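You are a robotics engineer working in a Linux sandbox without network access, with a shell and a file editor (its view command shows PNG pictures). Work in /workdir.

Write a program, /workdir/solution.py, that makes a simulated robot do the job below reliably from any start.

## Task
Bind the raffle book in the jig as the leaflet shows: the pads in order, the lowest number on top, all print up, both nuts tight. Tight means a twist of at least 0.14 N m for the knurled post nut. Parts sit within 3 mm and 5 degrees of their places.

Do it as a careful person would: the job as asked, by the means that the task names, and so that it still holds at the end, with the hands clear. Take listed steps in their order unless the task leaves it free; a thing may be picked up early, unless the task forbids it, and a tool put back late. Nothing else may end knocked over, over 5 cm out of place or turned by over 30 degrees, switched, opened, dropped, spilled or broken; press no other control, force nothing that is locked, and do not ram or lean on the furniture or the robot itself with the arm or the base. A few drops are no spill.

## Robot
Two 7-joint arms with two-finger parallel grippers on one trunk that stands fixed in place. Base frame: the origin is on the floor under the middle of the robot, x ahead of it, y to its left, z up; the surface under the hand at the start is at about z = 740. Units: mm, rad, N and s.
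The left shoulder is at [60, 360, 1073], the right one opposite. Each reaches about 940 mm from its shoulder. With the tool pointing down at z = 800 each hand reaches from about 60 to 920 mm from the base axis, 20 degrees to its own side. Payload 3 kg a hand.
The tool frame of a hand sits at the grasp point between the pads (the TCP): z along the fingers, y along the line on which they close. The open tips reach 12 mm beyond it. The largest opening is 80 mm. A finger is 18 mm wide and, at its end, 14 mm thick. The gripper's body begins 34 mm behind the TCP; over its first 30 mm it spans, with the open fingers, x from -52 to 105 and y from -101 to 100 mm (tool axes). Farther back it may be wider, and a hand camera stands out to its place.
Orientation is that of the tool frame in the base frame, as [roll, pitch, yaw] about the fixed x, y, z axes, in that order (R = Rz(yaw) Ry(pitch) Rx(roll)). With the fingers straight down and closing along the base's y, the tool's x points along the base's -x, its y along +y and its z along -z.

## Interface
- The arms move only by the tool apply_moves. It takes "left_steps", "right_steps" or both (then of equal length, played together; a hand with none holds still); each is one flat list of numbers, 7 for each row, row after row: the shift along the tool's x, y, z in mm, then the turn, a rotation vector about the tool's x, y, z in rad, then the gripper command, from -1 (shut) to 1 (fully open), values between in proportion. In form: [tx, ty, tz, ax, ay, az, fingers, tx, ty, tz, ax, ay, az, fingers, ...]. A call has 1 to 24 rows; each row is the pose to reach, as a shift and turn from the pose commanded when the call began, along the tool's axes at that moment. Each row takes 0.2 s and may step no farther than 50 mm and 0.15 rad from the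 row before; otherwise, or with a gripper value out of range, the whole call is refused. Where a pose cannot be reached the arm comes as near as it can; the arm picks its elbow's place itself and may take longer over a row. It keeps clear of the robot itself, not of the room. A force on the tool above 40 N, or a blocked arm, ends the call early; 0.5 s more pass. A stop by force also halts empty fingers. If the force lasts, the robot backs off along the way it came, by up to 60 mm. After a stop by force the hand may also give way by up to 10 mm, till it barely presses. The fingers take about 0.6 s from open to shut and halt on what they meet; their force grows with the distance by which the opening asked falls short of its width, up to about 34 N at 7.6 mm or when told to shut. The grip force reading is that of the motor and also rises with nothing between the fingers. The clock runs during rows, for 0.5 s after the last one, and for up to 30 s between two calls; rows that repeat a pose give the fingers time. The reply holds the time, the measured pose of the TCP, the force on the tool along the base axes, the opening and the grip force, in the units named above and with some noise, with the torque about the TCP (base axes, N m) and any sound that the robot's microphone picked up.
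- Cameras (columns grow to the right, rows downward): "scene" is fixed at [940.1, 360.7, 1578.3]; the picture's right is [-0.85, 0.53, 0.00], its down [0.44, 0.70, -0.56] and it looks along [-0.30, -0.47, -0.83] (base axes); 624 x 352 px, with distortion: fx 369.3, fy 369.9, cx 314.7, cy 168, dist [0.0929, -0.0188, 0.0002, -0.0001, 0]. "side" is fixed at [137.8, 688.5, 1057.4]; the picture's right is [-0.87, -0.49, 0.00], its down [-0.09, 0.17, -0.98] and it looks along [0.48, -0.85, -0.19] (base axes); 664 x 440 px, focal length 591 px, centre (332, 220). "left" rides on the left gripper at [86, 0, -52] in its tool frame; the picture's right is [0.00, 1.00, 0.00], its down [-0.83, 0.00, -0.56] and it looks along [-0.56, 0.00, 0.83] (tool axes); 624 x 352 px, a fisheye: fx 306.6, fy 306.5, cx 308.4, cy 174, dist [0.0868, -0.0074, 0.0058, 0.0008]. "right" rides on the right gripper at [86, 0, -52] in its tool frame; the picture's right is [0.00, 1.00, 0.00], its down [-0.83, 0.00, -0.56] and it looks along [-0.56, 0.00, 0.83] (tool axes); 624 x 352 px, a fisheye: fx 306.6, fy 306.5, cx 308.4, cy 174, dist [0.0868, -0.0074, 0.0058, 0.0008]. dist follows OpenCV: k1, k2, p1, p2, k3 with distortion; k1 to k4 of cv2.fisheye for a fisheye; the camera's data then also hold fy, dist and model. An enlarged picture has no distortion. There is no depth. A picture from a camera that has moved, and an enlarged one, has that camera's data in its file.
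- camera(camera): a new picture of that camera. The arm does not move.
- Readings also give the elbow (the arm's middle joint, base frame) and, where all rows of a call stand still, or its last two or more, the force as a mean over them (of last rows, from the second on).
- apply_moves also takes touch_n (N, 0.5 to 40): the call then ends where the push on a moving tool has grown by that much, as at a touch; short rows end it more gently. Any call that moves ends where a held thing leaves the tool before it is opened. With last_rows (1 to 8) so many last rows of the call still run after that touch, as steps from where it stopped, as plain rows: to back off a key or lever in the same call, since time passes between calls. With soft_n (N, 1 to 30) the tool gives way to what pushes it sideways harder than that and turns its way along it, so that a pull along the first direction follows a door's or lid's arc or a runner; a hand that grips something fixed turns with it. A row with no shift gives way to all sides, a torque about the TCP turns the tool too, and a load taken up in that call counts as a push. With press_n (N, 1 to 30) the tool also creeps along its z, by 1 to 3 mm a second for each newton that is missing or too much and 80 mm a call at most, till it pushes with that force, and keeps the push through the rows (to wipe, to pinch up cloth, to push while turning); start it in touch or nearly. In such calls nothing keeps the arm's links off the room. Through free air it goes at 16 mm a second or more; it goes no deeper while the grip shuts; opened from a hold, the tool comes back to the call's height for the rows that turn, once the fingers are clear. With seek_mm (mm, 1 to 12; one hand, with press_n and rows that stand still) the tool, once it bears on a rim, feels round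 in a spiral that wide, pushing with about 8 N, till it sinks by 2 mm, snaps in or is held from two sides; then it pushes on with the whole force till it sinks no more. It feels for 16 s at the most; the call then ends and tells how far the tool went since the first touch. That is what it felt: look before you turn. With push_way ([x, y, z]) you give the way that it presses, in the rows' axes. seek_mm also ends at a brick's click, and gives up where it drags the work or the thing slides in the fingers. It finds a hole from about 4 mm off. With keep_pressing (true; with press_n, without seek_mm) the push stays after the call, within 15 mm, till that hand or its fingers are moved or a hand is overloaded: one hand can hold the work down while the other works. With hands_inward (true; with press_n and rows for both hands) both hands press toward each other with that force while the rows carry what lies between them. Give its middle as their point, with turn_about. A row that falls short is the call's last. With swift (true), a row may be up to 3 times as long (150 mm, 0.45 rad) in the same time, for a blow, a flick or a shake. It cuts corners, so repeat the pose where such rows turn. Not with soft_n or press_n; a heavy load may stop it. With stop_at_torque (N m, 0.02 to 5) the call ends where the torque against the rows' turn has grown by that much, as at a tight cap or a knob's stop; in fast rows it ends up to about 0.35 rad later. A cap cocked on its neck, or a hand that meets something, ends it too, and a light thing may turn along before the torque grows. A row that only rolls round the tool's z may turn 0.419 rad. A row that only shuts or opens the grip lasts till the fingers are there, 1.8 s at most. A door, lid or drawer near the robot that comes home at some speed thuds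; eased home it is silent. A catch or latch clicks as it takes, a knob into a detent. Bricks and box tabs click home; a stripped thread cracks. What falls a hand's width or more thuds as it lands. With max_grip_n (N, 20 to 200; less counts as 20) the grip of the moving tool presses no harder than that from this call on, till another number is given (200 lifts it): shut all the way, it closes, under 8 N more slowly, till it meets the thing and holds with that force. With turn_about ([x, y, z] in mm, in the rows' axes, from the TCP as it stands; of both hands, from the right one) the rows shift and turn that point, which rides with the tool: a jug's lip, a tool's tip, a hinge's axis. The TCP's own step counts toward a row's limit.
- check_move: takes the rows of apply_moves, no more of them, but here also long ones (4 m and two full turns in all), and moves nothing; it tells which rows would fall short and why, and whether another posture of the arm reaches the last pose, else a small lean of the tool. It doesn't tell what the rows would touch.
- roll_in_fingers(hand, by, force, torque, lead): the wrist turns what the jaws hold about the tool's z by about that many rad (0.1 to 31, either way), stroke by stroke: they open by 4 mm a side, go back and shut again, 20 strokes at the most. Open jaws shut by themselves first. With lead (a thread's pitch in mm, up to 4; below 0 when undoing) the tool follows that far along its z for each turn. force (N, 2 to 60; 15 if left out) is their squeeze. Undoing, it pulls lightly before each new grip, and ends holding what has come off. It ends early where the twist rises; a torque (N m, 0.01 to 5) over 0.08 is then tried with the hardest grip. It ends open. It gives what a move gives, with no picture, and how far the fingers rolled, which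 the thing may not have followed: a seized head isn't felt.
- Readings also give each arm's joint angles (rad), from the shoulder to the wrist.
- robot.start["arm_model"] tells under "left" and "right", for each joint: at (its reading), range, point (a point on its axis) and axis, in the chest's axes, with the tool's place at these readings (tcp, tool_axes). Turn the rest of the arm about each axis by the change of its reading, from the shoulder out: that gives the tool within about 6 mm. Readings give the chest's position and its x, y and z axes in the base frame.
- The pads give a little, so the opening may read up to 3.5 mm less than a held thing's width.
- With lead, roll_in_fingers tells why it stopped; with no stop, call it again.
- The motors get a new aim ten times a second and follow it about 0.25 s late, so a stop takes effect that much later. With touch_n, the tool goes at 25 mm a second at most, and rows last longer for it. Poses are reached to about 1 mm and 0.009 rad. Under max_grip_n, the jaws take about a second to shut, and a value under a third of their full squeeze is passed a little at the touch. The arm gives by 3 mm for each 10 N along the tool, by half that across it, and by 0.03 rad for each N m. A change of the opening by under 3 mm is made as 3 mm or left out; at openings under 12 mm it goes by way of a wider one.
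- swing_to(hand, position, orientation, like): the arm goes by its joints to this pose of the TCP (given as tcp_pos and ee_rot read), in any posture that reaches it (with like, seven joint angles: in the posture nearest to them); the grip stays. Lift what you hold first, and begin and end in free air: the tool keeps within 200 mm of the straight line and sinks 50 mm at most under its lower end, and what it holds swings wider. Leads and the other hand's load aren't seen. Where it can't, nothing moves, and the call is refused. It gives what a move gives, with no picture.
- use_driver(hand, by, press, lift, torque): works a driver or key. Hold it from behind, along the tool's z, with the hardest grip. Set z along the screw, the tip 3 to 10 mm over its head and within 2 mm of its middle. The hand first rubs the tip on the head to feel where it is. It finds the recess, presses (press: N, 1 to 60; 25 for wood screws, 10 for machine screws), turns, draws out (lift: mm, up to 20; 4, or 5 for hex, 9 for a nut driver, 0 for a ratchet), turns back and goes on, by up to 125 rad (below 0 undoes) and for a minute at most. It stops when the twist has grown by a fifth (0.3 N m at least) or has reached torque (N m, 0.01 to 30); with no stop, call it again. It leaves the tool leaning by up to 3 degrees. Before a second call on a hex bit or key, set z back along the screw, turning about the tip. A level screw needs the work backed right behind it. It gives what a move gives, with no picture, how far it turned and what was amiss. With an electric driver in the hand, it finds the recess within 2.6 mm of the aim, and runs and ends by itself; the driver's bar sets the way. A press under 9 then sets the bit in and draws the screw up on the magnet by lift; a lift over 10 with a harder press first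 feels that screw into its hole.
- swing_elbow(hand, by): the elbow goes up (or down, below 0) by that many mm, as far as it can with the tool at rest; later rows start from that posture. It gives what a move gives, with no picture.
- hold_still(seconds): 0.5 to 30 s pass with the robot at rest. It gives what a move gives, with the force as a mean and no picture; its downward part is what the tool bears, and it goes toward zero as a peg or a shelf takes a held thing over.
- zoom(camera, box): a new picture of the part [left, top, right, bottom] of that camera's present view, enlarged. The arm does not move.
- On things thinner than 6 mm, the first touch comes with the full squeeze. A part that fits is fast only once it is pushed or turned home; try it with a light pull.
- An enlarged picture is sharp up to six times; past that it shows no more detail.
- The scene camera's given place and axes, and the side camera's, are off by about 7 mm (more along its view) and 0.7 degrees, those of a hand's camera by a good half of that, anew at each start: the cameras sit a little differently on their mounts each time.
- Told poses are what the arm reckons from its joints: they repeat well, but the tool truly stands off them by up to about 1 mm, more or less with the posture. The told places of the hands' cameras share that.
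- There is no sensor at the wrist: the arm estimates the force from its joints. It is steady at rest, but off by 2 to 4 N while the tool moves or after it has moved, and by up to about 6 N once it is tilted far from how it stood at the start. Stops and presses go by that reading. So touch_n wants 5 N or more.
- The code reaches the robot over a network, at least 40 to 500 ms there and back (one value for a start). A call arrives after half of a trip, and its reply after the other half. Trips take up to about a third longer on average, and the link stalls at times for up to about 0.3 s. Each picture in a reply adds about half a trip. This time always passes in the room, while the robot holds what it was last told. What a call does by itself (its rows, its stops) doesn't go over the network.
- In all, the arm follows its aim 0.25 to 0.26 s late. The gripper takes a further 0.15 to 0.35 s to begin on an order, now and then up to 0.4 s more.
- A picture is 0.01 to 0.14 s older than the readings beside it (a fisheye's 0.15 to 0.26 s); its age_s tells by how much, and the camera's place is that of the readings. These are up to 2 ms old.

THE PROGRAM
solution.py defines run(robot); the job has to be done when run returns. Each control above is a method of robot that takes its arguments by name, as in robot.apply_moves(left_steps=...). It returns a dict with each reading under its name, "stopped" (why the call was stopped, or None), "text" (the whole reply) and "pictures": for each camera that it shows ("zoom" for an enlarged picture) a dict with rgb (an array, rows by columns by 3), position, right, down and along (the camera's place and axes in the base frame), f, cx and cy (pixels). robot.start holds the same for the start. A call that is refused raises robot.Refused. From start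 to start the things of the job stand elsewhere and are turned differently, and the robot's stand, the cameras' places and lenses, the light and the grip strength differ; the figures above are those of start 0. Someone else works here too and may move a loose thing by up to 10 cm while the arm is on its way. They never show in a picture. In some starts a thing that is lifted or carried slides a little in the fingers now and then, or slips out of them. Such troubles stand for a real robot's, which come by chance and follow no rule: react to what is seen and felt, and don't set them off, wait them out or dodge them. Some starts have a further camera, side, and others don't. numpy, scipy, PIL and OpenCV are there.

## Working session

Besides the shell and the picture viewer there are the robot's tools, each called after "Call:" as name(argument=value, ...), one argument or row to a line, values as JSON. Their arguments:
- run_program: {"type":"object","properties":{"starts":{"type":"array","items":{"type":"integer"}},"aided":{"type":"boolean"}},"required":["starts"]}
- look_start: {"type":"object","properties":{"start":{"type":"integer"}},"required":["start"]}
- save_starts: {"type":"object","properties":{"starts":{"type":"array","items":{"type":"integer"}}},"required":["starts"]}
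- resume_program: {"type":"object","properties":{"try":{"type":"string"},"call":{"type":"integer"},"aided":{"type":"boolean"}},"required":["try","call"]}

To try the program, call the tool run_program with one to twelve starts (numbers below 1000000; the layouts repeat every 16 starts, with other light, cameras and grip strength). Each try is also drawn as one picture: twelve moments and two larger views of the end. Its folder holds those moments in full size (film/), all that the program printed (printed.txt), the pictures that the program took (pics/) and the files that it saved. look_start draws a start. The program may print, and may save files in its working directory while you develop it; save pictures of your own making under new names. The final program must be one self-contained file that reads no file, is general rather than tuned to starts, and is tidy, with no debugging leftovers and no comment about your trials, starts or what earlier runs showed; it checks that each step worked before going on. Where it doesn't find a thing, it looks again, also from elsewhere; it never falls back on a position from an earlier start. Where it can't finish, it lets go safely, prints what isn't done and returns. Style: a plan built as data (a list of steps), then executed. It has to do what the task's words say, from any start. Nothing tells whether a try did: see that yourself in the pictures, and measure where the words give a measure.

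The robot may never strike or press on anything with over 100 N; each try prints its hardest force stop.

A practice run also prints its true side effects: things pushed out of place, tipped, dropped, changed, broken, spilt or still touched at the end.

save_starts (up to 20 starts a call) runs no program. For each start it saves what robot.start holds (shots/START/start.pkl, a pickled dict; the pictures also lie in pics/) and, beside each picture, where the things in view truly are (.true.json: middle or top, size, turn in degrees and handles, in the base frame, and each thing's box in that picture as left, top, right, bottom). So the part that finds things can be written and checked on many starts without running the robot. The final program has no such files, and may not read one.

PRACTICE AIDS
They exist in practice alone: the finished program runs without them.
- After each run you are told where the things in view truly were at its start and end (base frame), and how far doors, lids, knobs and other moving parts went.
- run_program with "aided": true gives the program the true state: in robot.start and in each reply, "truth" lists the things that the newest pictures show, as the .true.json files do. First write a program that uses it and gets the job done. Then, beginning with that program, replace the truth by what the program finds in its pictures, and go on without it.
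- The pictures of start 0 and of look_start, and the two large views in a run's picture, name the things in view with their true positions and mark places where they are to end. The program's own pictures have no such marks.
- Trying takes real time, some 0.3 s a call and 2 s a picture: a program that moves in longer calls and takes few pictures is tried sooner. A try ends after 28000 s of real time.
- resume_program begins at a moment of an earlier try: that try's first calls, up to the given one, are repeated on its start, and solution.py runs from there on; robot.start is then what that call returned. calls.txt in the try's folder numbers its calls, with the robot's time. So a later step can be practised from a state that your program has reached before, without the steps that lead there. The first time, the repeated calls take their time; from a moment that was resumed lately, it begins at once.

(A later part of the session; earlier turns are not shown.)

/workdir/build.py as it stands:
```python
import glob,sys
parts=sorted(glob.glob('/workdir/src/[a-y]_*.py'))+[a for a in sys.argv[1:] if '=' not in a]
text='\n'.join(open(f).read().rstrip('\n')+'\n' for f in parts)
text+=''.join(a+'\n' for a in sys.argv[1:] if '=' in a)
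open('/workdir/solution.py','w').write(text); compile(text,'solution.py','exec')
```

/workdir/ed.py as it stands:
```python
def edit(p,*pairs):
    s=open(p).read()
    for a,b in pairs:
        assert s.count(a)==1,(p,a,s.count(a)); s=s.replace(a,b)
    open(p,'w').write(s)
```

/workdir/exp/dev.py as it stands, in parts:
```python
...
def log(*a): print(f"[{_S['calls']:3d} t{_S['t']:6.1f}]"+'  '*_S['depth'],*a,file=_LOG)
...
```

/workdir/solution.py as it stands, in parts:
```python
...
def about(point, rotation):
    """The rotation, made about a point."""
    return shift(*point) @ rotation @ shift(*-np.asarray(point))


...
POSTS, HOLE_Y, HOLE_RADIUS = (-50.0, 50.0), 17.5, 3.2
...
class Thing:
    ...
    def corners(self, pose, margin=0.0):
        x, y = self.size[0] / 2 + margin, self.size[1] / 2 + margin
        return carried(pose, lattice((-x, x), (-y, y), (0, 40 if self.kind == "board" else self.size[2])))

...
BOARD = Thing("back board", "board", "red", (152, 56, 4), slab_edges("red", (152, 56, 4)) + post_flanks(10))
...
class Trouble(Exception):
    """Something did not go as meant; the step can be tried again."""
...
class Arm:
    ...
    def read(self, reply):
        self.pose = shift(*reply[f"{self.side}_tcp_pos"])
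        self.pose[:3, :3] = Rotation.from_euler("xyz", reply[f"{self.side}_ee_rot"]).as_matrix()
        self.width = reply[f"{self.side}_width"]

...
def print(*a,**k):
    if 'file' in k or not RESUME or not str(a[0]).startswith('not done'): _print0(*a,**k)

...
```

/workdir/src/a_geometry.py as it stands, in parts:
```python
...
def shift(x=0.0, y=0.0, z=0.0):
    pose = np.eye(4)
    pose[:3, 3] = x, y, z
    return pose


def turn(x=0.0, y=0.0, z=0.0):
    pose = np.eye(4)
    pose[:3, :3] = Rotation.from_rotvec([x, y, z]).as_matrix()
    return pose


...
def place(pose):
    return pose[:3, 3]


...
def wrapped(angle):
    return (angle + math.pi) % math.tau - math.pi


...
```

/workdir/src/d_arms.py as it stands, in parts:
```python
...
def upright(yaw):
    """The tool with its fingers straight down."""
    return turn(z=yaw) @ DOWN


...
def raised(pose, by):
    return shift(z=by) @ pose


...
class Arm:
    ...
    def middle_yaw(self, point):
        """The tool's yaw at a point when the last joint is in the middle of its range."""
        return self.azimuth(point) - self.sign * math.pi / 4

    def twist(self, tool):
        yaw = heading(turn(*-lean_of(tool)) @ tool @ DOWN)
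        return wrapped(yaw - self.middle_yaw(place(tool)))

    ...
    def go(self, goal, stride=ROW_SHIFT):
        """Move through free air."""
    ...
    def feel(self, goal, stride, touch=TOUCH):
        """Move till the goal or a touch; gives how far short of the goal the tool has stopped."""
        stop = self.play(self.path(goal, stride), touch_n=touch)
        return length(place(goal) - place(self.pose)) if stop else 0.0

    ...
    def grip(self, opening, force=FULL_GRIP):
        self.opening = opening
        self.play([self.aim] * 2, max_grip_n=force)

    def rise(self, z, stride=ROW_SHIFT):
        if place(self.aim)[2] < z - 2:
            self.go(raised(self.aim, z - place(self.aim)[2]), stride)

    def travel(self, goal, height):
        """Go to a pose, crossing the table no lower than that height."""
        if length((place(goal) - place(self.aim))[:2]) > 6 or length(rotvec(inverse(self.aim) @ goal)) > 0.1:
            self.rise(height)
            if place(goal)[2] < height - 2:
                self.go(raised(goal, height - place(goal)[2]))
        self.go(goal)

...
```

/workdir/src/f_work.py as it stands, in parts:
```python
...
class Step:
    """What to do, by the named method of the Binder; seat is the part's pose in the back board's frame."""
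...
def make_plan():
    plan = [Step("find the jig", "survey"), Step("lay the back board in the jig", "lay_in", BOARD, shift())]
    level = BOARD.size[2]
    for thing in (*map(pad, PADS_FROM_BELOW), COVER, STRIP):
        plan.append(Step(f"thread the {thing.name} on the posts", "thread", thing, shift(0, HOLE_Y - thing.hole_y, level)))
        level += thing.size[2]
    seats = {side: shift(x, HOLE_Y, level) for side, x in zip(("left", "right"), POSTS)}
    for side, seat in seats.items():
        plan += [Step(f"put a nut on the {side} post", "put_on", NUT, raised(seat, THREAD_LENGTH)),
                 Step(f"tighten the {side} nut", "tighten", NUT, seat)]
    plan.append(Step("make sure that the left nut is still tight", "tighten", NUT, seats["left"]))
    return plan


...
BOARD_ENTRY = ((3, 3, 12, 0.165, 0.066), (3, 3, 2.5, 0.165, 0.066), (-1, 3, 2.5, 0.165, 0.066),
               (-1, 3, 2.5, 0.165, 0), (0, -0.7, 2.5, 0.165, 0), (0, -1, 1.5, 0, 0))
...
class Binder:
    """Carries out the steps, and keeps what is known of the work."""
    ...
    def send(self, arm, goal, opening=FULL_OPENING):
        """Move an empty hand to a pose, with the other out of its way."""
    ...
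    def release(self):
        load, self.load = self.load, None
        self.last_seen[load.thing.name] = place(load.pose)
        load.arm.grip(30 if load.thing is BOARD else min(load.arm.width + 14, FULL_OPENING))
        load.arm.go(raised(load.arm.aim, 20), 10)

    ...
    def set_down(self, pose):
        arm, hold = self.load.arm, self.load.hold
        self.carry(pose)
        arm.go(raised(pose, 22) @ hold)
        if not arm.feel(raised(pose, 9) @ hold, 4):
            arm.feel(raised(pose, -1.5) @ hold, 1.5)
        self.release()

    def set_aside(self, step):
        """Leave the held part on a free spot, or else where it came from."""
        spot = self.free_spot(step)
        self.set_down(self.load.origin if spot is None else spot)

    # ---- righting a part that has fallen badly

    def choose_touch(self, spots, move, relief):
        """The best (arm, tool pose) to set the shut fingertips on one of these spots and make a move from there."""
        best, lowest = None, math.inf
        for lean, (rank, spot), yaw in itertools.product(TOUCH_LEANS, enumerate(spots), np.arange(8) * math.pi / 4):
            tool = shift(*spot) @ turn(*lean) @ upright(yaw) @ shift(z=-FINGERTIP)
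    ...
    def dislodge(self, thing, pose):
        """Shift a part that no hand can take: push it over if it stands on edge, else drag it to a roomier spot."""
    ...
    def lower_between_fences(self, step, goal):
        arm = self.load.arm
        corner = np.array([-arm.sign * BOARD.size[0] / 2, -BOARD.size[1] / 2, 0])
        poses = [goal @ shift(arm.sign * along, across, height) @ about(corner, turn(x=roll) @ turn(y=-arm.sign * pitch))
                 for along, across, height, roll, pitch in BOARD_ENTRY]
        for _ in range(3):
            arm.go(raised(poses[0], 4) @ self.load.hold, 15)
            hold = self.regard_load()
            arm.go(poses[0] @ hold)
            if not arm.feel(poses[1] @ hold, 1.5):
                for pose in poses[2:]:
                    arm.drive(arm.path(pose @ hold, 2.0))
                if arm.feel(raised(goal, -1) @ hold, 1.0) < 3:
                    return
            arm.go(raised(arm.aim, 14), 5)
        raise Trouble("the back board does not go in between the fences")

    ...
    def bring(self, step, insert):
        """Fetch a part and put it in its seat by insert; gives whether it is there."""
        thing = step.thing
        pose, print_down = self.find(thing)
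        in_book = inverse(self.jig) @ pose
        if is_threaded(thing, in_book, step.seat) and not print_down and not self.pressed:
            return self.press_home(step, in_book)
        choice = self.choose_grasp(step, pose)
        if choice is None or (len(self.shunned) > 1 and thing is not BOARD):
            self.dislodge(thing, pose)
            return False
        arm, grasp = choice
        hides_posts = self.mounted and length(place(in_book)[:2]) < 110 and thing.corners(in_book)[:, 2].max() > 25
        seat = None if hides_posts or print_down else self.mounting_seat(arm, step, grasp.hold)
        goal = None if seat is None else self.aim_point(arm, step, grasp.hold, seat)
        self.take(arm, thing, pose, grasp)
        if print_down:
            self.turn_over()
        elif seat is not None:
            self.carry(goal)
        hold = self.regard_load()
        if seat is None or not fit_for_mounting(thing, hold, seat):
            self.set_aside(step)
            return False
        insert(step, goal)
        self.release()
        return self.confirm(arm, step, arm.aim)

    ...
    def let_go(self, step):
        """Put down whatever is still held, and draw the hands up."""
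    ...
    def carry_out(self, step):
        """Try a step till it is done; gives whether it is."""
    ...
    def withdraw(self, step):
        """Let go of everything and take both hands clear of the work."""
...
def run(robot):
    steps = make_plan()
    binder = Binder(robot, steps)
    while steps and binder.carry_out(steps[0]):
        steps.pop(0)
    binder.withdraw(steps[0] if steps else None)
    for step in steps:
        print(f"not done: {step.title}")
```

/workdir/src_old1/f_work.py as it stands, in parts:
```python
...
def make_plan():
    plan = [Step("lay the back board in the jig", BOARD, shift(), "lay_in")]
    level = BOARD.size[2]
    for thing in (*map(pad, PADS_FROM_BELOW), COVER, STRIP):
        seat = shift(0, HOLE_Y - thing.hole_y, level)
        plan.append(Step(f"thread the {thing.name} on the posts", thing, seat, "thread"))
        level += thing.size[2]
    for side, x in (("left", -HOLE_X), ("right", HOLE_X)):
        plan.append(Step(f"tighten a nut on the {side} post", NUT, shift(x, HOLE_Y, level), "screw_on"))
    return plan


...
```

```bash
cd /workdir && python lg.py 032_start109 2 | cut -c1-190 | sed -n 1,70p; grep truth runs/032_start109/log.txt | cut -c1-300
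```

```text
0 ==== STEP 12 put a nut on the right post leaflet 882.0 table 739.8432651284495
8 => find [532.09 -63.04 750.14] yaw -80.00 n [56.43 9.95]
8 => choose_grasp None
8 dislodge nut
8 TROUBLE no hand can get at the part
8 TROUBLE no hand can get at the part
8 TROUBLE no hand can get at the part
8 let_go put a nut on the right post
10 fit#1 v3 brass [622.45 -69.72 812.69] yaw -0.00 n [0. 0.] {outline: 0.97, holes: 0.38, flanks: 1.0}
10 fit#2 v3 brass [622.44 -69.72 812.71] yaw -0.00 n [0. 0.] {outline: 0.97, holes: 0.38, flanks: 1.0}
10 fit#3 v3 brass [622.48 -69.72 812.63] yaw -0.00 n [0. 0.] {outline: 0.97, holes: 0.31, flanks: 1.0}
10 fit#4 v3 brass [622.49 -69.72 812.62] yaw -0.00 n [0. 0.] {outline: 0.97, holes: 0.38, flanks: 1.0}
10 fit#5 v3 brass [622.49 -69.72 812.61] yaw -0.00 n [0. 0.] {outline: 0.97, holes: 0.38, flanks: 1.0}
10 fit#6 v3 brass [533.2 -59.38 741.45] yaw -0.00 n [0. -0.] {outline: 0.3, holes: 0.5}
10 => find [530.36 -60.05 750.14] yaw -70.00 n [53.84 19.6 ]
10 => choose_grasp None
10 dislodge nut
10 => choose_touch right [508.6 -66.89 767.95] lean [0. -14.32 0. ] move [56.38 20.52 -0. ]
14 . appl r 7 ~ [508.6, -66.9, 768.0] F [-0.1, -0.2, 0.6] w 0.0
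15 . appl r 12 {touch_n: 12.0} [533.6, -56.6, 768.9] F [-2.3, -0.1, 1.3] w 0.0 stopped in row 8 TOUCH T [-0.03, -0.1, 0.09]
18 fit#7 v4 brass [622.76 -69.77 812.99] yaw -0.00 n [0. -0.] {outline: 0.97, holes: 0.5, flanks: 1.0}
18 fit#8 v4 brass [622.74 -69.78 813.03] yaw -0.00 n [0. 0.] {outline: 0.97, holes: 0.44, flanks: 1.0}
18 fit#9 v4 brass [622.74 -69.77 813.05] yaw -0.00 n [0. -0.] {outline: 0.97, holes: 0.44, flanks: 1.0}
18 fit#10 v4 brass [622.78 -69.79 812.88] yaw -0.00 n [0. 0.] {outline: 0.97, holes: 0.44, flanks: 1.0}
18 fit#11 v4 brass [622.75 -69.77 813.03] yaw 0.00 n [0. -0.] {outline: 0.97, holes: 0.44, flanks: 1.0}
20 fit#12 v5 brass [553.13 -60.83 755.4 ] yaw -0.00 n [-0. -0.] {outline: 0.42, holes: 0.38, flanks: 0.36}
22 fit#13 v6 brass [622.28 -70.67 812.72] yaw -0.00 n [0. -0.] {outline: 1.0, holes: 0.56, flanks: 1.0}
22 fit#14 v6 brass [622.26 -70.67 812.77] yaw -0.00 n [0. -0.] {outline: 1.0, holes: 0.56, flanks: 1.0}
22 fit#15 v6 brass [622.25 -70.67 812.79] yaw -0.00 n [0. -0.] {outline: 0.97, holes: 0.56, flanks: 1.0}
22 fit#16 v6 brass [622.26 -70.67 812.77] yaw -0.00 n [0. -0.] {outline: 0.97, holes: 0.56, flanks: 1.0}
22 fit#17 v6 brass [622.26 -70.67 812.77] yaw 0.00 n [0. -0.] {outline: 0.97, holes: 0.56, flanks: 1.0}
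32 fit#18 v10 brass [622.83 -70.14 811.88] yaw 0.00 n [-0. 0.] {outline: 0.95, holes: 0.31}
32 fit#19 v10 brass [622.83 -70.14 811.89] yaw -0.00 n [-0. 0.] {outline: 0.95, holes: 0.31}
32 fit#20 v10 brass [622.83 -70.14 811.85] yaw -0.00 n [-0. 0.] {outline: 0.95, holes: 0.31}
32 fit#21 v10 brass [622.83 -70.14 811.85] yaw -0.00 n [-0. 0.] {outline: 0.95, holes: 0.31}
34 fit#22 v11 brass [621.87 -70.31 813.15] yaw -0.00 n [0. -0.] {outline: 0.9, holes: 0.44, flanks: 1.0}
34 fit#23 v11 brass [621.86 -70.31 813.18] yaw -0.00 n [0. -0.] {outline: 0.9, holes: 0.44, flanks: 1.0}
34 fit#24 v11 brass [621.88 -70.31 813.14] yaw -0.00 n [0. -0.] {outline: 0.9, holes: 0.44, flanks: 1.0}
34 fit#25 v11 brass [621.87 -70.31 813.15] yaw -0.00 n [0. -0.] {outline: 0.9, holes: 0.44, flanks: 1.0}
34 fit#26 v11 brass [621.9 -70.32 813.09] yaw -0.00 n [0. -0.] {outline: 0.9, holes: 0.44, flanks: 1.0}
40 fit#27 v13 brass [551.71 -58.64 748.47] yaw -0.00 n [-0. -0.] {outline: 0.47, holes: 0.5, flanks: 0.64}
40 => find [551.71 -58.64 748.47] yaw -0.00 n [0. 0.]
40 => choose_grasp right [-1.8 0. 14.82] lean [0. -13.75 0. ] yaw 0 cost 3.4 open 34.6
40 take right nut
43 fit#28 v14 brass [547.82 -56.72 742.51] yaw 0.00 n [-0. 0.] {outline: 0.42, holes: 0.12, flanks: 0.71}
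43 TROUBLE the nut no longer lies where it was seen
43 TROUBLE the nut no longer lies where it was seen
43 let_go put a nut on the right post
46 fit#29 v15 brass [622.47 -70.33 812.22] yaw 0.00 n [0. 0.] {outline: 0.97, holes: 0.44, flanks: 1.0}
46 fit#30 v15 brass [622.48 -70.34 812.21] yaw 0.00 n [0. 0.] {outline: 0.97, holes: 0.31, flanks: 1.0}
46 fit#31 v15 brass [622.45 -70.32 812.27] yaw 0.00 n [0. -0.] {outline: 0.97, holes: 0.44, flanks: 1.0}
46 fit#32 v15 brass [622.51 -70.35 812.1 ] yaw 0.00 n [0. 0.] {outline: 0.97, holes: 0.38, flanks: 1.0}
46 fit#33 v15 brass [622.49 -70.35 812.17] yaw 0.00 n [0. 0.] {outline: 0.97, holes: 0.38, flanks: 1.0}
48 fit#34 v16 brass [550.74 -58.88 748.51] yaw -0.00 n [-0. -0.] {outline: 0.53, holes: 0.31, flanks: 0.86}
50 fit#35 v17 brass [622.45 -70.46 812.36] yaw 0.00 n [0. -0.] {outline: 0.88, holes: 0.31, flanks: 1.0}
50 fit#36 v17 brass [622.46 -70.46 812.34] yaw 0.00 n [0. -0.] {outline: 0.88, holes: 0.31, flanks: 1.0}
50 fit#37 v17 brass [622.45 -70.46 812.37] yaw 0.00 n [0. -0.] {outline: 0.88, holes: 0.31, flanks: 1.0}
50 fit#38 v17 brass [622.51 -70.46 812.22] yaw 0.00 n [0. -0.] {outline: 0.88, holes: 0.31, flanks: 1.0}
50 fit#39 v17 brass [622.54 -70.47 812.16] yaw 0.00 n [0. -0.] {outline: 0.93, holes: 0.31, flanks: 1.0}
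56 fit#40 v19 brass [551.5 -60.03 753.45] yaw -0.00 n [-0. -0.] {outline: 0.47, holes: 0.31, flanks: 0.57}
60 fit#41 v21 brass [622.41 -69.61 812.05] yaw 0.00 n [0. 0.] {outline: 0.95, holes: 0.44}
60 fit#42 v21 brass [622.41 -69.61 812.06] yaw -0.00 n [0. 0.] {outline: 0.95, holes: 0.44}
60 fit#43 v21 brass [622.41 -69.61 812.03] yaw -0.00 n [0. 0.] {outline: 0.95, holes: 0.44}
60 fit#44 v21 brass [622.41 -69.62 812.01] yaw 0.00 n [0. 0.] {outline: 0.95, holes: 0.44}
60 fit#45 v21 brass [622.41 -69.62 812.01] yaw 0.00 n [0. 0.] {outline: 0.95, holes: 0.44}
62 fit#46 v22 brass [622.52 -70.33 812.25] yaw 0.00 n [0. 0.] {outline: 0.95, holes: 0.31, flanks: 1.0}
62 fit#47 v22 brass [622.5 -70.32 812.28] yaw 0.00 n [0. -0.] {outline: 0.95, holes: 0.31, flanks: 1.0}
62 fit#48 v22 brass [622.53 -70.33 812.23] yaw 0.00 n [0. 0.] {outline: 0.95, holes: 0.31, flanks: 1.0}
62 fit#49 v22 brass [622.5 -70.32 812.3 ] yaw 0.00 n [0. -0.] {outline: 0.95, holes: 0.31, flanks: 1.0}
62 fit#50 v22 brass [622.53 -70.33 812.22] yaw 0.00 n [0. 0.] {outline: 0.95, holes: 0.31, flanks: 1.0}
[192 t1500.8] truth {'name': 'knurled post nut', 'centre': [623.0, -70.0, 818.0], 'size': [21.0, 21.0, 12.0], 'yaw': -102.0, 'tilt': 0, 'foot_top_z': [812.0, 824.0]}
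[192 t1500.8] truth {'name': 'knurled post nut', 'centre': [547.0, -57.0, 751.0], 'size': [21.0, 21.0, 12.0], 'yaw': 36.0, 'tilt': 125, 'foot_top_z': [737.0, 766.0]}
```

```bash
cd /workdir && python build.py exp/dev.py 'RESUME=("031_start109",12)' 'STOP_AFTER=13'; grep -E "^\[ *1[5-7] " runs/032_start109/log.txt | cut -c1-120; sed -n '784,790p' runs/032_start109/calls.txt
```

```text
[ 15 t1149.6]      . appl r 12 {'touch_n': 12.0} [533.6, -56.6, 768.9] F [-2.3, -0.1, 1.3] w 0.0 stopped in row 8 (right
[ 16 t1151.6]      . appl r 7  [533.6, -58.2, 870.0] F [1.0, 0.0, -0.3] w 0.0 
[ 16 t1151.6] bring put a nut on the right post 
[ 16 t1151.6]   find nut
[ 17 t1156.1]      . appl r 20  [588.0, 2.6, 933.8] F [-0.5, 0.9, -0.2] w 79.5 
784 1145.6 s apply_moves
785 1147.6 s apply_moves
786 1149.6 s apply_moves
787 1151.6 s apply_moves
788 1156.1 s apply_moves
789 1156.2 s zoom
790 1158.0 s apply_moves
```

Call:
resume_program(
  try="032_start109",
  call=787,
  aided=true,
)

```text
start 109: the program ran to its end; ended at 1505 s after 198 calls; force stops 0; side effects: none; picture: runs/033_start109/film.png
truly, at the start (base frame, mm): back board with posts middle [457.0, 145.0, 788.0], turned 121.0 degrees; orange ticket pad middle [628.0, -343.0, 756.0], turned -83.0 degrees; blue ticket pad middle [670.0, 129.0, 756.0], turned -112.0 degrees; green ticket pad middle [541.0, -351.0, 756.0], turned -83.0 degrees; pink ticket pad middle [589.0, 159.0, 756.0], turned -108.0 degrees; yellow ticket pad middle [714.0, -334.0, 756.0], turned -86.0 degrees; white ticket pad middle [752.0, 100.0, 756.0], turned -109.0 degrees; lettered cover board middle [801.0, -326.0, 754.0], turned -84.0 degrees; clamp strip middle [730.0, -144.0, 754.0], turned -108.0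 degrees; knurled post nut middle [825.0, -150.0, 746.0], turned -31.0 degrees; knurled post nut middle [743.0, -30.0, 746.0], turned -114.0 degrees; strip rest middle [730.0, -144.0, 746.0], turned -108.0 degrees; pad rest middle [670.0, -339.0, 746.0], turned -84.0 degrees; pad rest middle [629.0, 144.0, 746.0], turned -110.0 degrees
truly, at the end (base frame, mm): back board with posts middle [605.0, -121.0, 789.0], turned -90.0 degrees; orange ticket pad middle [605.0, -121.0, 760.0], turned -91.0 degrees; blue ticket pad middle [605.0, -120.0, 767.0], turned -90.0 degrees; green ticket pad middle [605.0, -120.0, 775.0], turned -91.0 degrees; pink ticket pad middle [605.0, -120.0, 783.0], turned -91.0 degrees; yellow ticket pad middle [604.0, -121.0, 791.0], turned -90.0 degrees; white ticket pad middle [605.0, -120.0, 799.0], turned -91.0 degrees; lettered cover board middle [605.0, -120.0, 805.0], turned -90.0 degrees; clamp strip middle [622.0, -121.0, 810.0], turned -90.0 degrees; knurled post nut middle [623.0, -71.0, 818.0], turned -102.0 degrees; knurled post nut middle [622.0, -171.0, 818.0], turned 36.0 degrees; pad rest middle [670.0, -339.0, 746.0], turned -84.0 degrees
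put a nut on the right post: the nut no longer lies where it was seen
put a nut on the right post: no hand can get at the part
```

```bash
cd /workdir && python lg.py 033_start109 1 | grep -v "brass \[62[12].* -\(69\|70\)" | cut -c1-190 | sed -n 1,70p; grep truth runs/033_start109/log.txt | cut -c1-300
```

```text
0 ==== STEP 12 put a nut on the right post leaflet 882.0 table 739.8432651284495
6 fit#1 v2 brass [553.65 -60.38 754.27] yaw -0.00 n [-0. -0.] {outline: 0.47, holes: 0.38, flanks: 0.57}
22 fit#7 v9 brass [550.82 -57.44 749.1 ] yaw -0.00 n [-0. -0.] {outline: 0.55, holes: 0.75, flanks: 1.0}
22 => find [550.82 -57.44 749.1 ] yaw -0.00 n [0. 0.]
22 => choose_grasp right [-1.8 0. 14.82] lean [0. -13.75 0. ] yaw 0 cost 3.4 open 34.6
22 take right nut
25 fit#8 v10 brass [546.66 -56.92 743.21] yaw 0.00 n [-0. 0.] {outline: 0.42, holes: 0.0, flanks: 0.71}
25 TROUBLE the nut no longer lies where it was seen
25 TROUBLE the nut no longer lies where it was seen
25 let_go put a nut on the right post
30 fit#14 v12 brass [623.2 -70.43 811.29] yaw -0.00 n [-0. 0.] {outline: 0.93, holes: 0.31}
30 fit#15 v12 brass [623.2 -70.43 811.28] yaw -0.00 n [-0. 0.] {outline: 0.93, holes: 0.31}
30 fit#16 v12 brass [623.2 -70.43 811.31] yaw -0.00 n [-0. 0.] {outline: 0.93, holes: 0.31}
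30 fit#17 v12 brass [623.2 -70.43 811.28] yaw 0.00 n [-0. 0.] {outline: 0.93, holes: 0.31}
30 fit#18 v12 brass [623.2 -70.43 811.27] yaw 0.00 n [-0. 0.] {outline: 0.93, holes: 0.31}
30 fit#19 v12 brass [550.27 -56.57 744.97] yaw -0.00 n [-0. -0.] {outline: 0.5, holes: 0.44, flanks: 1.0}
50 fit#25 v20 brass [550.67 -57.65 747.57] yaw 0.00 n [-0. -0.] {outline: 0.47, holes: 0.38, flanks: 0.36}
54 fit#26 v22 brass [623.19 -70.71 811.35] yaw 0.00 n [-0. 0.] {outline: 0.93, holes: 0.31}
54 fit#27 v22 brass [550.61 -56.89 746.73] yaw -0.00 n [-0. -0.] {outline: 0.47, holes: 0.31, flanks: 1.0}
65 => find [556. -56. 750.14] yaw 90.00 n [-57.3 0. ]
65 => choose_grasp None
65 dislodge nut
65 TROUBLE no hand can get at the part
65 TROUBLE no hand can get at the part
65 TROUBLE no hand can get at the part
65 let_go put a nut on the right post
70 => find [553.64 -51.95 750.14] yaw 110.00 n [-53.84 -19.6 ]
70 => choose_grasp None
70 dislodge nut
70 => choose_touch left [567.15 -35.72 767.58] lean [-14.32 -14.32 -0. ] move [-56.38 -20.52 0. ]
75 . appl l 7 ~ [567.1, -35.4, 772.0] F [-0.6, 0.3, 1.4] w 0.0 stopped in row 7 TOUCH
81 fit#28 v29 brass [622.86 -71.42 812.36] yaw -0.00 n [0. 0.] {outline: 0.95, holes: 0.5, flanks: 1.0}
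81 fit#29 v29 brass [622.87 -71.42 812.34] yaw -0.00 n [0. 0.] {outline: 0.95, holes: 0.5, flanks: 1.0}
81 fit#30 v29 brass [622.92 -71.42 812.28] yaw -0.00 n [0. 0.] {outline: 0.93, holes: 0.5, flanks: 1.0}
81 fit#31 v29 brass [622.85 -71.42 812.38] yaw -0.00 n [0. 0.] {outline: 0.95, holes: 0.5, flanks: 1.0}
81 fit#32 v29 brass [622.92 -71.42 812.27] yaw -0.00 n [0. 0.] {outline: 0.93, holes: 0.5, flanks: 1.0}
81 fit#33 v29 brass [536.61 -59.49 745.57] yaw 0.00 n [-0. 0.] {outline: 0.45, holes: 0.56, flanks: 0.79}
81 => find [544. -60. 750.14] yaw 90.00 n [-57.3 0. ]
81 => choose_grasp None
81 dislodge nut
81 => choose_touch right [561.03 -60. 767.95] lean [0. -14.32 0. ] move [-60. 0. 0.]
85 . appl r 7 ~ [560.6, -60.0, 770.5] F [0.3, 0.2, 2.3] w 0.0 stopped in row 7 TOUCH
89 fit#34 v30 brass [521.25 -58.79 739.52] yaw 0.00 n [-0. 0.] {outline: 1.0, holes: 1.0, flanks: 1.0}
89 => find [521.25 -58.79 739.52] yaw 0.00 n [0. 0.]
89 => choose_grasp right [-0. 0. 13.5] lean [0. -0. 0.] yaw 0 cost 0.0 open 34.6
92 fit#35 v31 wood [605.25 -120.44 752.64] yaw -90.35 n [0.03 0.07] {outline: 0.62, screws: 0.61}
92 fit#36 v31 post [605.07 -120.79 752.64] yaw -90.35 n [0.03 0.07] {posts: 1.0, tips: 1.0}
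92 => aim_point [622.3 -170.82 817.69] yaw 44.65 n [0.03 0.07]
92 take right nut
96 fit#37 v32 brass [521.2 -58.12 740.39] yaw 0.00 n [0. -0.] {outline: 1.0, holes: 1.0, flanks: 1.0}
104 fit#38 v33 brass [622.5 -171.11 839.14] yaw -135.62 n [0.04 0.21] {outline: 0.82, holes: 1.0}
104 => regard_load [0.1 0.12 14.06] lean [0.03 -0. 0. ] yaw -0.09
104 set_on_post put a nut on the right post
107 fit#39 v34 brass [622.21 -170.81 816.52] yaw -135.62 n [0.04 0.21] {outline: 0.88, holes: 1.0}
107 => regard_load [0.1 0.12 14.09] lean [0.03 -0. 0. ] yaw -0.09
112 fit#40 v35 wood [605.4 -120.23 752.35] yaw -90.33 n [0.03 0.07] {outline: 0.61, screws: 0.64}
112 fit#41 v35 brass [621.68 -170.93 817.22] yaw -90.33 n [0.03 0.07] {outline: 0.97, holes: 1.0, flanks: 0.93}
112 => inspect [0.68 -0.97 -0.18] yaw 0.00 n [-0. 0.]
112 => confirm True
112 truth {name: knurled post nut, centre: [622.0, -71.0, 818.0], size: [21.0, 21.0, 12.0], yaw: -102.0, tilt: 0, foot_top_z: [812.0, 824.0]}
112 truth {name: knurled post nut, centre: [622.0, -171.0, 823.0], size: [21.0, 21.0, 12.0], yaw: -158.0, tilt: 0, foot_top_z: [817.0, 829.0]}
112 ==== STEP 13 tighten the right nut leaflet 882.0 table 739.8432651284495
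112 tighten tighten the right nut
116 fit#42 v36 wood [605.41 -120.09 752.21] yaw -90.35 n [0.03 0.06] {outline: 0.63, screws: 0.72}
116 fit#43 v36 brass [621.68 -171.24 817.3 ] yaw -90.35 n [0.04 0.06] {outline: 0.97, holes: 1.0, flanks: 0.93}
116 => inspect [1.12 -0.96 4.04] yaw -0.00 n [-0. 0.]
195 fit#44 v37 wood [605.23 -120.49 752.61] yaw -90.27 n [0.03 0.06] {outline: 0.59, screws: 0.56}
195 fit#45 v37 brass [622.05 -170.93 811.82] yaw -90.27 n [0.03 0.06] {outline: 0.97, holes: 0.62, flanks: 0.93}
195 => inspect [0.43 -0.47 -1.84] yaw 0.00 n [-0. -0.]
195 truth {name: knurled post nut, centre: [623.0, -71.0, 818.0], size: [21.0, 21.0, 12.0], yaw: -102.0, tilt: 0, foot_top_z: [812.0, 824.0]}
[112 t1366.3] truth {'name': 'knurled post nut', 'centre': [622.0, -71.0, 818.0], 'size': [21.0, 21.0, 12.0], 'yaw': -102.0, 'tilt': 0, 'foot_top_z': [812.0, 824.0]}
[112 t1366.3] truth {'name': 'knurled post nut', 'centre': [622.0, -171.0, 823.0], 'size': [21.0, 21.0, 12.0], 'yaw': -158.0, 'tilt': 0, 'foot_top_z': [817.0, 829.0]}
[195 t1498.5] truth {'name': 'knurled post nut', 'centre': [623.0, -71.0, 818.0], 'size': [21.0, 21.0, 12.0], 'yaw': -102.0, 'tilt': 0, 'foot_top_z': [812.0, 824.0]}
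[195 t1498.5] truth {'name': 'knurled post nut', 'centre': [622.0, -171.0, 818.0], 'size': [21.0, 21.0, 12.0], 'yaw': 36.0, 'tilt': 0, 'foot_top_z': [812.0, 824.0]}
```

```bash
cd /workdir && cat > exp/otherway.py <<'E'
_bring=Binder.bring
def bring(self,step,insert):
    if not _S.get('turned'):
        _S['turned']=1; arm=self.arms[1]; y=arm.middle_yaw((535,-60,750))
        yaw=min((math.pi/2,-math.pi/2),key=lambda a:abs(wrapped(a-y)))
        tool=shift(533,-60,763)@upright(yaw)
        self.send(arm,raised(tool,120),22); arm.go(raised(tool,30)); arm.feel(tool,3); arm.grip(0); arm.rise(880)
        goal=shift(450,-100,764)@upright(yaw+math.pi)
        log('twists',arm.twist(tool),arm.twist(goal))
        arm.travel(raised(goal,20),880); arm.feel(goal,3); arm.grip(40); arm.rise(880); self.last_seen['nut']=place(goal)
    return _bring(self,step,insert)
Binder.bring=bring
E
python build.py exp/dev.py exp/otherway.py 'RESUME=("031_start109",12)' 'STOP_AFTER=13'
```

```text
(no output)
```

Call:
resume_program(
  try="031_start109",
  call=771,
  aided=true,
)

```text
start 109: the program ran to its end; ended at 1341 s after 138 calls; force stops 0; side effects: none; picture: runs/034_start109/film.png
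truly, at the start (base frame, mm): back board with posts middle [457.0, 145.0, 788.0], turned 121.0 degrees; orange ticket pad middle [628.0, -343.0, 756.0], turned -83.0 degrees; blue ticket pad middle [670.0, 129.0, 756.0], turned -112.0 degrees; green ticket pad middle [541.0, -351.0, 756.0], turned -83.0 degrees; pink ticket pad middle [589.0, 159.0, 756.0], turned -108.0 degrees; yellow ticket pad middle [714.0, -334.0, 756.0], turned -86.0 degrees; white ticket pad middle [752.0, 100.0, 756.0], turned -109.0 degrees; lettered cover board middle [801.0, -326.0, 754.0], turned -84.0 degrees; clamp strip middle [730.0, -144.0, 754.0], turned -108.0 degrees; knurled post nut middle [825.0, -150.0, 746.0], turned -31.0 degrees; knurled post nut middle [743.0, -30.0, 746.0], turned -114.0 degrees; strip rest middle [730.0, -144.0, 746.0], turned -108.0 degrees; pad rest middle [670.0, -339.0, 746.0], turned -84.0 degrees; pad rest middle [629.0, 144.0, 746.0], turned -110.0 degrees
truly, at the end (base frame, mm): back board with posts middle [605.0, -121.0, 789.0], turned -90.0 degrees; orange ticket pad middle [605.0, -121.0, 760.0], turned -91.0 degrees; blue ticket pad middle [605.0, -120.0, 767.0], turned -90.0 degrees; green ticket pad middle [605.0, -120.0, 775.0], turned -91.0 degrees; pink ticket pad middle [605.0, -120.0, 783.0], turned -91.0 degrees; yellow ticket pad middle [604.0, -121.0, 791.0], turned -90.0 degrees; white ticket pad middle [605.0, -120.0, 799.0], turned -91.0 degrees; lettered cover board middle [605.0, -120.0, 805.0], turned -90.0 degrees; clamp strip middle [622.0, -121.0, 810.0], turned -90.0 degrees; knurled post nut middle [623.0, -71.0, 818.0], turned -102.0 degrees; knurled post nut middle [622.0, -171.0, 818.0], turned 28.0 degrees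; pad rest middle [670.0, -339.0, 746.0], turned -84.0 degrees
```

```bash
cd /workdir && python lg.py 034_start109 1 | grep -v "brass \[62[12].* -\(69\|70\)" | cut -c1-190 | sed -n 1,70p
```

```text
0 ==== STEP 12 put a nut on the right post leaflet 882.0 table 739.8432651284495
4 . appl r 10 ~ [533.6, -59.8, 790.6] F [-0.5, 0.1, 1.3] w 22.1 stopped in row 3 TOUCH
6 twists 0.21992877047514048 -2.94449296922687
15 fit#1 v1 brass [530.94 -60.85 748.57] yaw 0.00 n [0. -0.] {outline: 0.5, holes: 0.44, flanks: 1.0}
15 fit#2 v1 brass [530.9 -60.87 748.68] yaw 0.00 n [0. -0.] {outline: 0.5, holes: 0.44, flanks: 1.0}
15 fit#3 v1 brass [530.89 -60.88 748.73] yaw 0.00 n [0. -0.] {outline: 0.5, holes: 0.44, flanks: 1.0}
15 fit#4 v1 brass [530.86 -60.89 748.82] yaw 0.00 n [0. -0.] {outline: 0.5, holes: 0.44, flanks: 1.0}
15 fit#5 v1 brass [530.64 -60.96 749.39] yaw 0.00 n [0. -0.] {outline: 0.47, holes: 0.38, flanks: 1.0}
21 => find [541.91 -60.96 750.14] yaw 100.00 n [-56.43 -9.95]
21 => choose_grasp None
21 dislodge nut
21 => choose_touch right [558.64 -57.49 767.95] lean [0. -14.32 0. ] move [-59.09 -10.42 0. ]
29 fit#11 v4 brass [513.29 -60.33 739.58] yaw 0.00 n [-0. 0.] {outline: 1.0, holes: 1.0, flanks: 1.0}
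29 => find [513.29 -60.33 739.58] yaw 0.00 n [0. 0.]
29 => choose_grasp right [-0. 0. 13.5] lean [0. -0. 0.] yaw 0 cost 0.0 open 34.6
32 fit#12 v5 wood [605.3 -119.83 752.77] yaw -90.34 n [0.03 0.07] {outline: 0.62, screws: 0.62}
32 fit#13 v5 post [604.55 -119.98 752.77] yaw -90.34 n [0.03 0.07] {posts: 1.0, tips: 1.0}
32 => aim_point [621.78 -170. 817.82] yaw 44.66 n [0.03 0.07]
32 take right nut
36 fit#14 v6 brass [512.68 -59.54 740.22] yaw -0.00 n [0. -0.] {outline: 1.0, holes: 1.0, flanks: 1.0}
44 fit#15 v7 brass [621.88 -170.41 839.68] yaw -135.50 n [0.12 0.12] {outline: 0.82, holes: 1.0}
44 => regard_load [-0.58 -0.29 13.22] lean [0.02 -0.06 0. ] yaw 0.09
44 set_on_post put a nut on the right post
47 fit#16 v8 brass [622.08 -170.27 817.03] yaw -135.28 n [0.04 0.04] {outline: 0.85, holes: 1.0}
47 => regard_load [-0.58 -0.32 13.47] lean [0.02 -0.06 0. ] yaw 0.09
52 fit#17 v9 wood [605.36 -119.98 752.49] yaw -90.35 n [0.03 0.07] {outline: 0.61, screws: 0.69}
52 fit#18 v9 brass [622.32 -170.11 817.17] yaw -90.35 n [0.04 0.07] {outline: 0.97, holes: 1.0, flanks: 0.93}
52 => inspect [0.1 -0.27 -0.36] yaw 0.00 n [-0. 0.]
52 => confirm True
52 truth {name: knurled post nut, centre: [623.0, -70.0, 818.0], size: [21.0, 21.0, 12.0], yaw: -102.0, tilt: 0, foot_top_z: [812.0, 824.0]}
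52 truth {name: knurled post nut, centre: [623.0, -170.0, 823.0], size: [21.0, 21.0, 12.0], yaw: -158.0, tilt: 0, foot_top_z: [817.0, 829.0]}
52 ==== STEP 13 tighten the right nut leaflet 882.0 table 739.8432651284495
52 tighten tighten the right nut
56 fit#19 v10 wood [604.88 -119.88 751.91] yaw -90.33 n [0.04 0.06] {outline: 0.6, screws: 0.7}
56 fit#20 v10 brass [621.83 -170.4 816.91] yaw -90.33 n [0.04 0.07] {outline: 1.0, holes: 1.0, flanks: 1.0}
56 => inspect [0.49 -0.3 3.95] yaw 0.00 n [-0. 0.]
136 fit#21 v11 wood [605.26 -120.14 752.59] yaw -90.20 n [0.03 0.06] {outline: 0.4, screws: 0.67}
136 fit#22 v11 brass [622.08 -170.65 811.86] yaw -90.20 n [0.03 0.06] {outline: 0.97, holes: 0.81, flanks: 0.93}
136 => inspect [0.51 -0.54 -1.77] yaw -0.00 n [-0. -0.]
136 truth {name: knurled post nut, centre: [623.0, -71.0, 818.0], size: [21.0, 21.0, 12.0], yaw: -102.0, tilt: 0, foot_top_z: [812.0, 824.0]}
136 truth {name: knurled post nut, centre: [622.0, -171.0, 818.0], size: [21.0, 21.0, 12.0], yaw: 28.0, tilt: 0, foot_top_z: [812.0, 824.0]}
136 let_go make sure that the left nut is still tight
```

```bash
cd /workdir && cat > exp/otherway.py <<'E'
_bring=Binder.bring
def bring(self,step,insert):
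    if not _S.get('turned'):
        _S['turned']=1; arm=self.arms[1]
        tool=shift(532,-60,758)@turn(y=-0.25)@upright(0)
        self.send(arm,raised(tool,120),34); arm.go(raised(tool,30)); arm.feel(tool,3); arm.grip(0); arm.rise(880)
        goal=shift(450,-100,759)@turn(z=math.pi)@turn(y=-0.25)@upright(0)
        log('twists',arm.twist(tool),arm.twist(goal))
        arm.travel(raised(goal,20),880); arm.feel(goal,3); arm.grip(40); arm.rise(880); self.last_seen['nut']=place(goal)
    return _bring(self,step,insert)
Binder.bring=bring
E
python build.py exp/dev.py exp/otherway.py 'RESUME=("031_start109",12)' 'STOP_AFTER=13'
```

```text
(no output)
```

Call:
resume_program(
  try="031_start109",
  call=771,
  aided=true,
)

```text
start 109: the program ran to its end; ended at 1334 s after 133 calls; force stops 0; side effects: none; picture: runs/035_start109/film.png
truly, at the start (base frame, mm): back board with posts middle [457.0, 145.0, 788.0], turned 121.0 degrees; orange ticket pad middle [628.0, -343.0, 756.0], turned -83.0 degrees; blue ticket pad middle [670.0, 129.0, 756.0], turned -112.0 degrees; green ticket pad middle [541.0, -351.0, 756.0], turned -83.0 degrees; pink ticket pad middle [589.0, 159.0, 756.0], turned -108.0 degrees; yellow ticket pad middle [714.0, -334.0, 756.0], turned -86.0 degrees; white ticket pad middle [752.0, 100.0, 756.0], turned -109.0 degrees; lettered cover board middle [801.0, -326.0, 754.0], turned -84.0 degrees; clamp strip middle [730.0, -144.0, 754.0], turned -108.0 degrees; knurled post nut middle [825.0, -150.0, 746.0], turned -31.0 degrees; knurled post nut middle [743.0, -30.0, 746.0], turned -114.0 degrees; strip rest middle [730.0, -144.0, 746.0], turned -108.0 degrees; pad rest middle [670.0, -339.0, 746.0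], turned -84.0 degrees; pad rest middle [629.0, 144.0, 746.0], turned -110.0 degrees
truly, at the end (base frame, mm): back board with posts middle [605.0, -121.0, 789.0], turned -90.0 degrees; orange ticket pad middle [605.0, -121.0, 760.0], turned -91.0 degrees; blue ticket pad middle [605.0, -120.0, 767.0], turned -90.0 degrees; green ticket pad middle [605.0, -120.0, 775.0], turned -91.0 degrees; pink ticket pad middle [605.0, -120.0, 783.0], turned -91.0 degrees; yellow ticket pad middle [604.0, -121.0, 791.0], turned -90.0 degrees; white ticket pad middle [605.0, -120.0, 799.0], turned -91.0 degrees; lettered cover board middle [605.0, -120.0, 805.0], turned -90.0 degrees; clamp strip middle [622.0, -121.0, 810.0], turned -90.0 degrees; knurled post nut middle [623.0, -71.0, 818.0], turned -102.0 degrees; knurled post nut middle [622.0, -171.0, 818.0], turned 77.0 degrees; pad rest middle [670.0, -339.0, 746.0], turned -84.0 degrees
```

```bash
cd /workdir && python lg.py 035_start109 1 | grep -v "brass \[62[12].* -\(69\|70\)" | cut -c1-190 | sed -n 1,70p
```

```text
0 ==== STEP 12 put a nut on the right post leaflet 882.0 table 739.8432651284495
7 twists -1.35182566388584 1.76789601115782
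16 fit#1 v1 brass [443.97 -99.54 743.89] yaw 0.00 n [-0. -0.] {outline: 0.33, holes: 0.44}
16 fit#2 v1 brass [443.65 -99.55 744.14] yaw -0.00 n [-0. 0.] {outline: 0.35, holes: 0.5}
16 fit#3 v1 brass [444.63 -99.49 746.46] yaw 0.00 n [0. -0.] {outline: 0.33, holes: 0.5}
16 fit#4 v1 brass [444.58 -99.53 747.77] yaw 0.00 n [0. -0.] {outline: 0.3, holes: 0.5}
16 => find [451.98 -99.48 750.14] yaw 95.00 n [-57.08 -4.99]
16 => choose_grasp None
16 dislodge nut
16 => choose_touch right [471.9 -97.73 768.32] lean [0. -0. 0.] move [-59.77 -5.23 0. ]
24 fit#5 v2 brass [409.88 -119.7 739.95] yaw 0.00 n [0. 0.] {outline: 1.0, holes: 1.0}
24 => find [409.88 -119.7 739.95] yaw 0.00 n [0. 0.]
24 => choose_grasp right [-0. -0. 13.5] lean [0. -0. 0.] yaw 75 cost 0.0 open 34.6
27 fit#6 v3 wood [605.32 -120.32 751.94] yaw -90.29 n [0.03 0.07] {outline: 0.83, screws: 0.53}
27 fit#7 v3 post [604.71 -120.5 751.94] yaw -90.29 n [0.03 0.07] {posts: 1.0, tips: 1.0}
27 => aim_point [622. -170.5 816.99] yaw -0.29 n [0.03 0.07]
27 take right nut
31 fit#8 v4 brass [409.51 -119.32 739.42] yaw -0.00 n [0. 0.] {outline: 1.0, holes: 1.0, flanks: 1.0}
33 . appl r 9 ~ [409.8, -119.1, 752.3] F [0.6, -0.1, -0.1] w 34.6 stopped in row 9 TOUCH
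39 fit#9 v5 brass [621.77 -171.04 840.25] yaw -105.08 n [-0.17 -0.19] {outline: 0.93, holes: 1.0}
39 => regard_load [0.07 -0.12 13.35] lean [-0.09 0.12 0. ] yaw 75.32
39 set_on_post put a nut on the right post
42 fit#10 v6 brass [622.27 -170.79 817.03] yaw -105.19 n [-0.2 -0.24] {outline: 0.88, holes: 1.0}
42 => regard_load [0.18 -0.15 13.47] lean [-0.09 0.12 0. ] yaw 75.32
47 fit#11 v7 wood [605.34 -120.19 752.02] yaw -90.31 n [0.03 0.07] {outline: 0.74, screws: 0.61}
47 fit#12 v7 brass [622.2 -171.14 817.23] yaw -90.31 n [0.03 0.07] {outline: 0.97, holes: 1.0, flanks: 0.93}
47 => inspect [0.93 -0.4 0.16] yaw -0.00 n [-0. -0.]
47 => confirm True
47 truth {name: knurled post nut, centre: [623.0, -71.0, 818.0], size: [21.0, 21.0, 12.0], yaw: -102.0, tilt: 0, foot_top_z: [812.0, 824.0]}
47 truth {name: knurled post nut, centre: [622.0, -171.0, 823.0], size: [21.0, 21.0, 12.0], yaw: -114.0, tilt: 180, foot_top_z: [817.0, 829.0]}
47 ==== STEP 13 tighten the right nut leaflet 882.0 table 739.8432651284495
47 tighten tighten the right nut
51 fit#13 v8 wood [605.37 -120.42 752.26] yaw -90.34 n [0.04 0.07] {outline: 0.62, screws: 0.64}
51 fit#14 v8 brass [622.24 -171.17 817.08] yaw -90.34 n [0.04 0.07] {outline: 1.0, holes: 1.0, flanks: 1.0}
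51 => inspect [0.72 -0.37 3.77] yaw -0.00 n [-0. 0.]
131 fit#15 v9 wood [605.2 -120.32 752.55] yaw -90.26 n [0.03 0.06] {outline: 0.47, screws: 0.64}
131 fit#16 v9 brass [622.06 -170.88 811.88] yaw -90.26 n [0.03 0.06] {outline: 0.97, holes: 0.75, flanks: 1.0}
131 => inspect [0.55 -0.43 -1.71] yaw -0.00 n [-0. -0.]
131 truth {name: knurled post nut, centre: [623.0, -71.0, 818.0], size: [21.0, 21.0, 12.0], yaw: -102.0, tilt: 0, foot_top_z: [812.0, 824.0]}
131 truth {name: knurled post nut, centre: [622.0, -171.0, 818.0], size: [21.0, 21.0, 12.0], yaw: 77.0, tilt: 180, foot_top_z: [812.0, 824.0]}
131 let_go make sure that the left nut is still tight
```

```bash
cd /workdir && python - <<'E'
from ed import edit
edit('src/f_work.py',
('''        plan.append(Step(f"thread the {thing.name} on the posts", "thread", thing, shift(0, HOLE_Y - thing.hole_y, level)))
''','''        seat = shift(0, HOLE_Y - thing.hole_y, level)
        plan.append(Step(f"thread the {thing.name} on the posts", "thread", thing, seat))
'''),
('''        poses = [goal @ shift(arm.sign * along, across, height) @ about(corner, turn(x=roll) @ turn(y=-arm.sign * pitch))
                 for along, across, height, roll, pitch in BOARD_ENTRY]
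''','''        poses = [goal @ shift(arm.sign * x, y, z) @ about(corner, turn(x=roll) @ turn(y=-arm.sign * pitch))
                 for x, y, z, roll, pitch in BOARD_ENTRY]
'''),
('''                if arm.feel(raised(goal, -1) @ hold, 1.0) < 3:
                    return
            arm.go(raised(arm.aim, 14), 5)
''','''                arm.feel(raised(goal, -1) @ hold, 1.0)
                return
            arm.go(raised(arm.aim, 14), 5)
'''),
('''        if choice is None or (len(self.shunned) > 1 and thing is not BOARD):
            self.dislodge(thing, pose)
            return False
''','''        if thing is not BOARD and (choice is None or len(self.shunned) > 1):
            self.dislodge(thing, pose)
            return False
        if choice is None:
            raise Trouble(f"no hand can take the {thing.name}")
'''),
('''        self.set_down(self.load.origin if spot is None else spot)
''','''        self.set_down(self.load.origin if spot is None else spot)

    def set_down_here(self):
        """Lower the held part straight down till it bears on something, and leave it there."""
        load = self.load
        load.arm.feel(raised(load.arm.aim, self.table - load.thing.corners(load.pose)[:, 2].min()), 4)
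        self.release()
'''),
('''        for _ in range(3):
            try:
                self.let_go(step)
''','''        for tries_left in (2, 1, 0):
            try:
                if self.load and not tries_left:
                    self.set_down_here()
                self.let_go(step)
'''),
('''    while steps and binder.carry_out(steps[0]):
        steps.pop(0)
    binder.withdraw(steps[0] if steps else None)
    for step in steps:
        print(f"not done: {step.title}")
''','''    try:
        while steps and binder.carry_out(steps[0]):
            steps.pop(0)
    finally:
        binder.withdraw(steps[0] if steps else None)
        for step in steps:
            print(f"not done: {step.title}")
'''))
E
python build.py && awk 'length>120{print FILENAME": "FNR": "length}' solution.py; python -m pyflakes solution.py 2>&1 | head; python - <<'E'
import ast,re,collections
src=open('/workdir/solution.py').read(); t=ast.parse(src)
names=collections.Counter(re.findall(r'[A-Za-z_]\w*',src))
defs=set()
for n in ast.walk(t):
    if isinstance(n,(ast.FunctionDef,ast.ClassDef)): defs.add(n.name)
    if isinstance(n,ast.Name) and isinstance(n.ctx,ast.Store): defs.add(n.id)
    if isinstance(n,ast.Attribute) and isinstance(n.ctx,ast.Store): defs.add(n.attr)
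print([d for d in defs if names[d]==1])
for f in ast.walk(t):
    if isinstance(f,ast.FunctionDef):
        used={n.id for n in ast.walk(f) if isinstance(n,ast.Name) and isinstance(n.ctx,ast.Load)}
        st={n.id for n in ast.walk(f) if isinstance(n,ast.Name) and isinstance(n.ctx,ast.Store)}|{a.arg for a in f.args.args}
        u=st-used-{'_','self'}
        if u: print(f.name,u)
for c in ('fence','table','steel','post','wood'): print(c,src.count(f'"{c}"'))
E
```

```text
python3.13: No module named pyflakes
['run']
trace {'eye'}
trace {'eye'}
lower_between_fences {'step'}
survey {'step'}
fence 1
table 2
steel 3
post 5
wood 3
```

```bash
cd /workdir && sed -i '/^    "fence": /d' src/b_things.py && python build.py exp/dev.py
```

```text
(no output)
```

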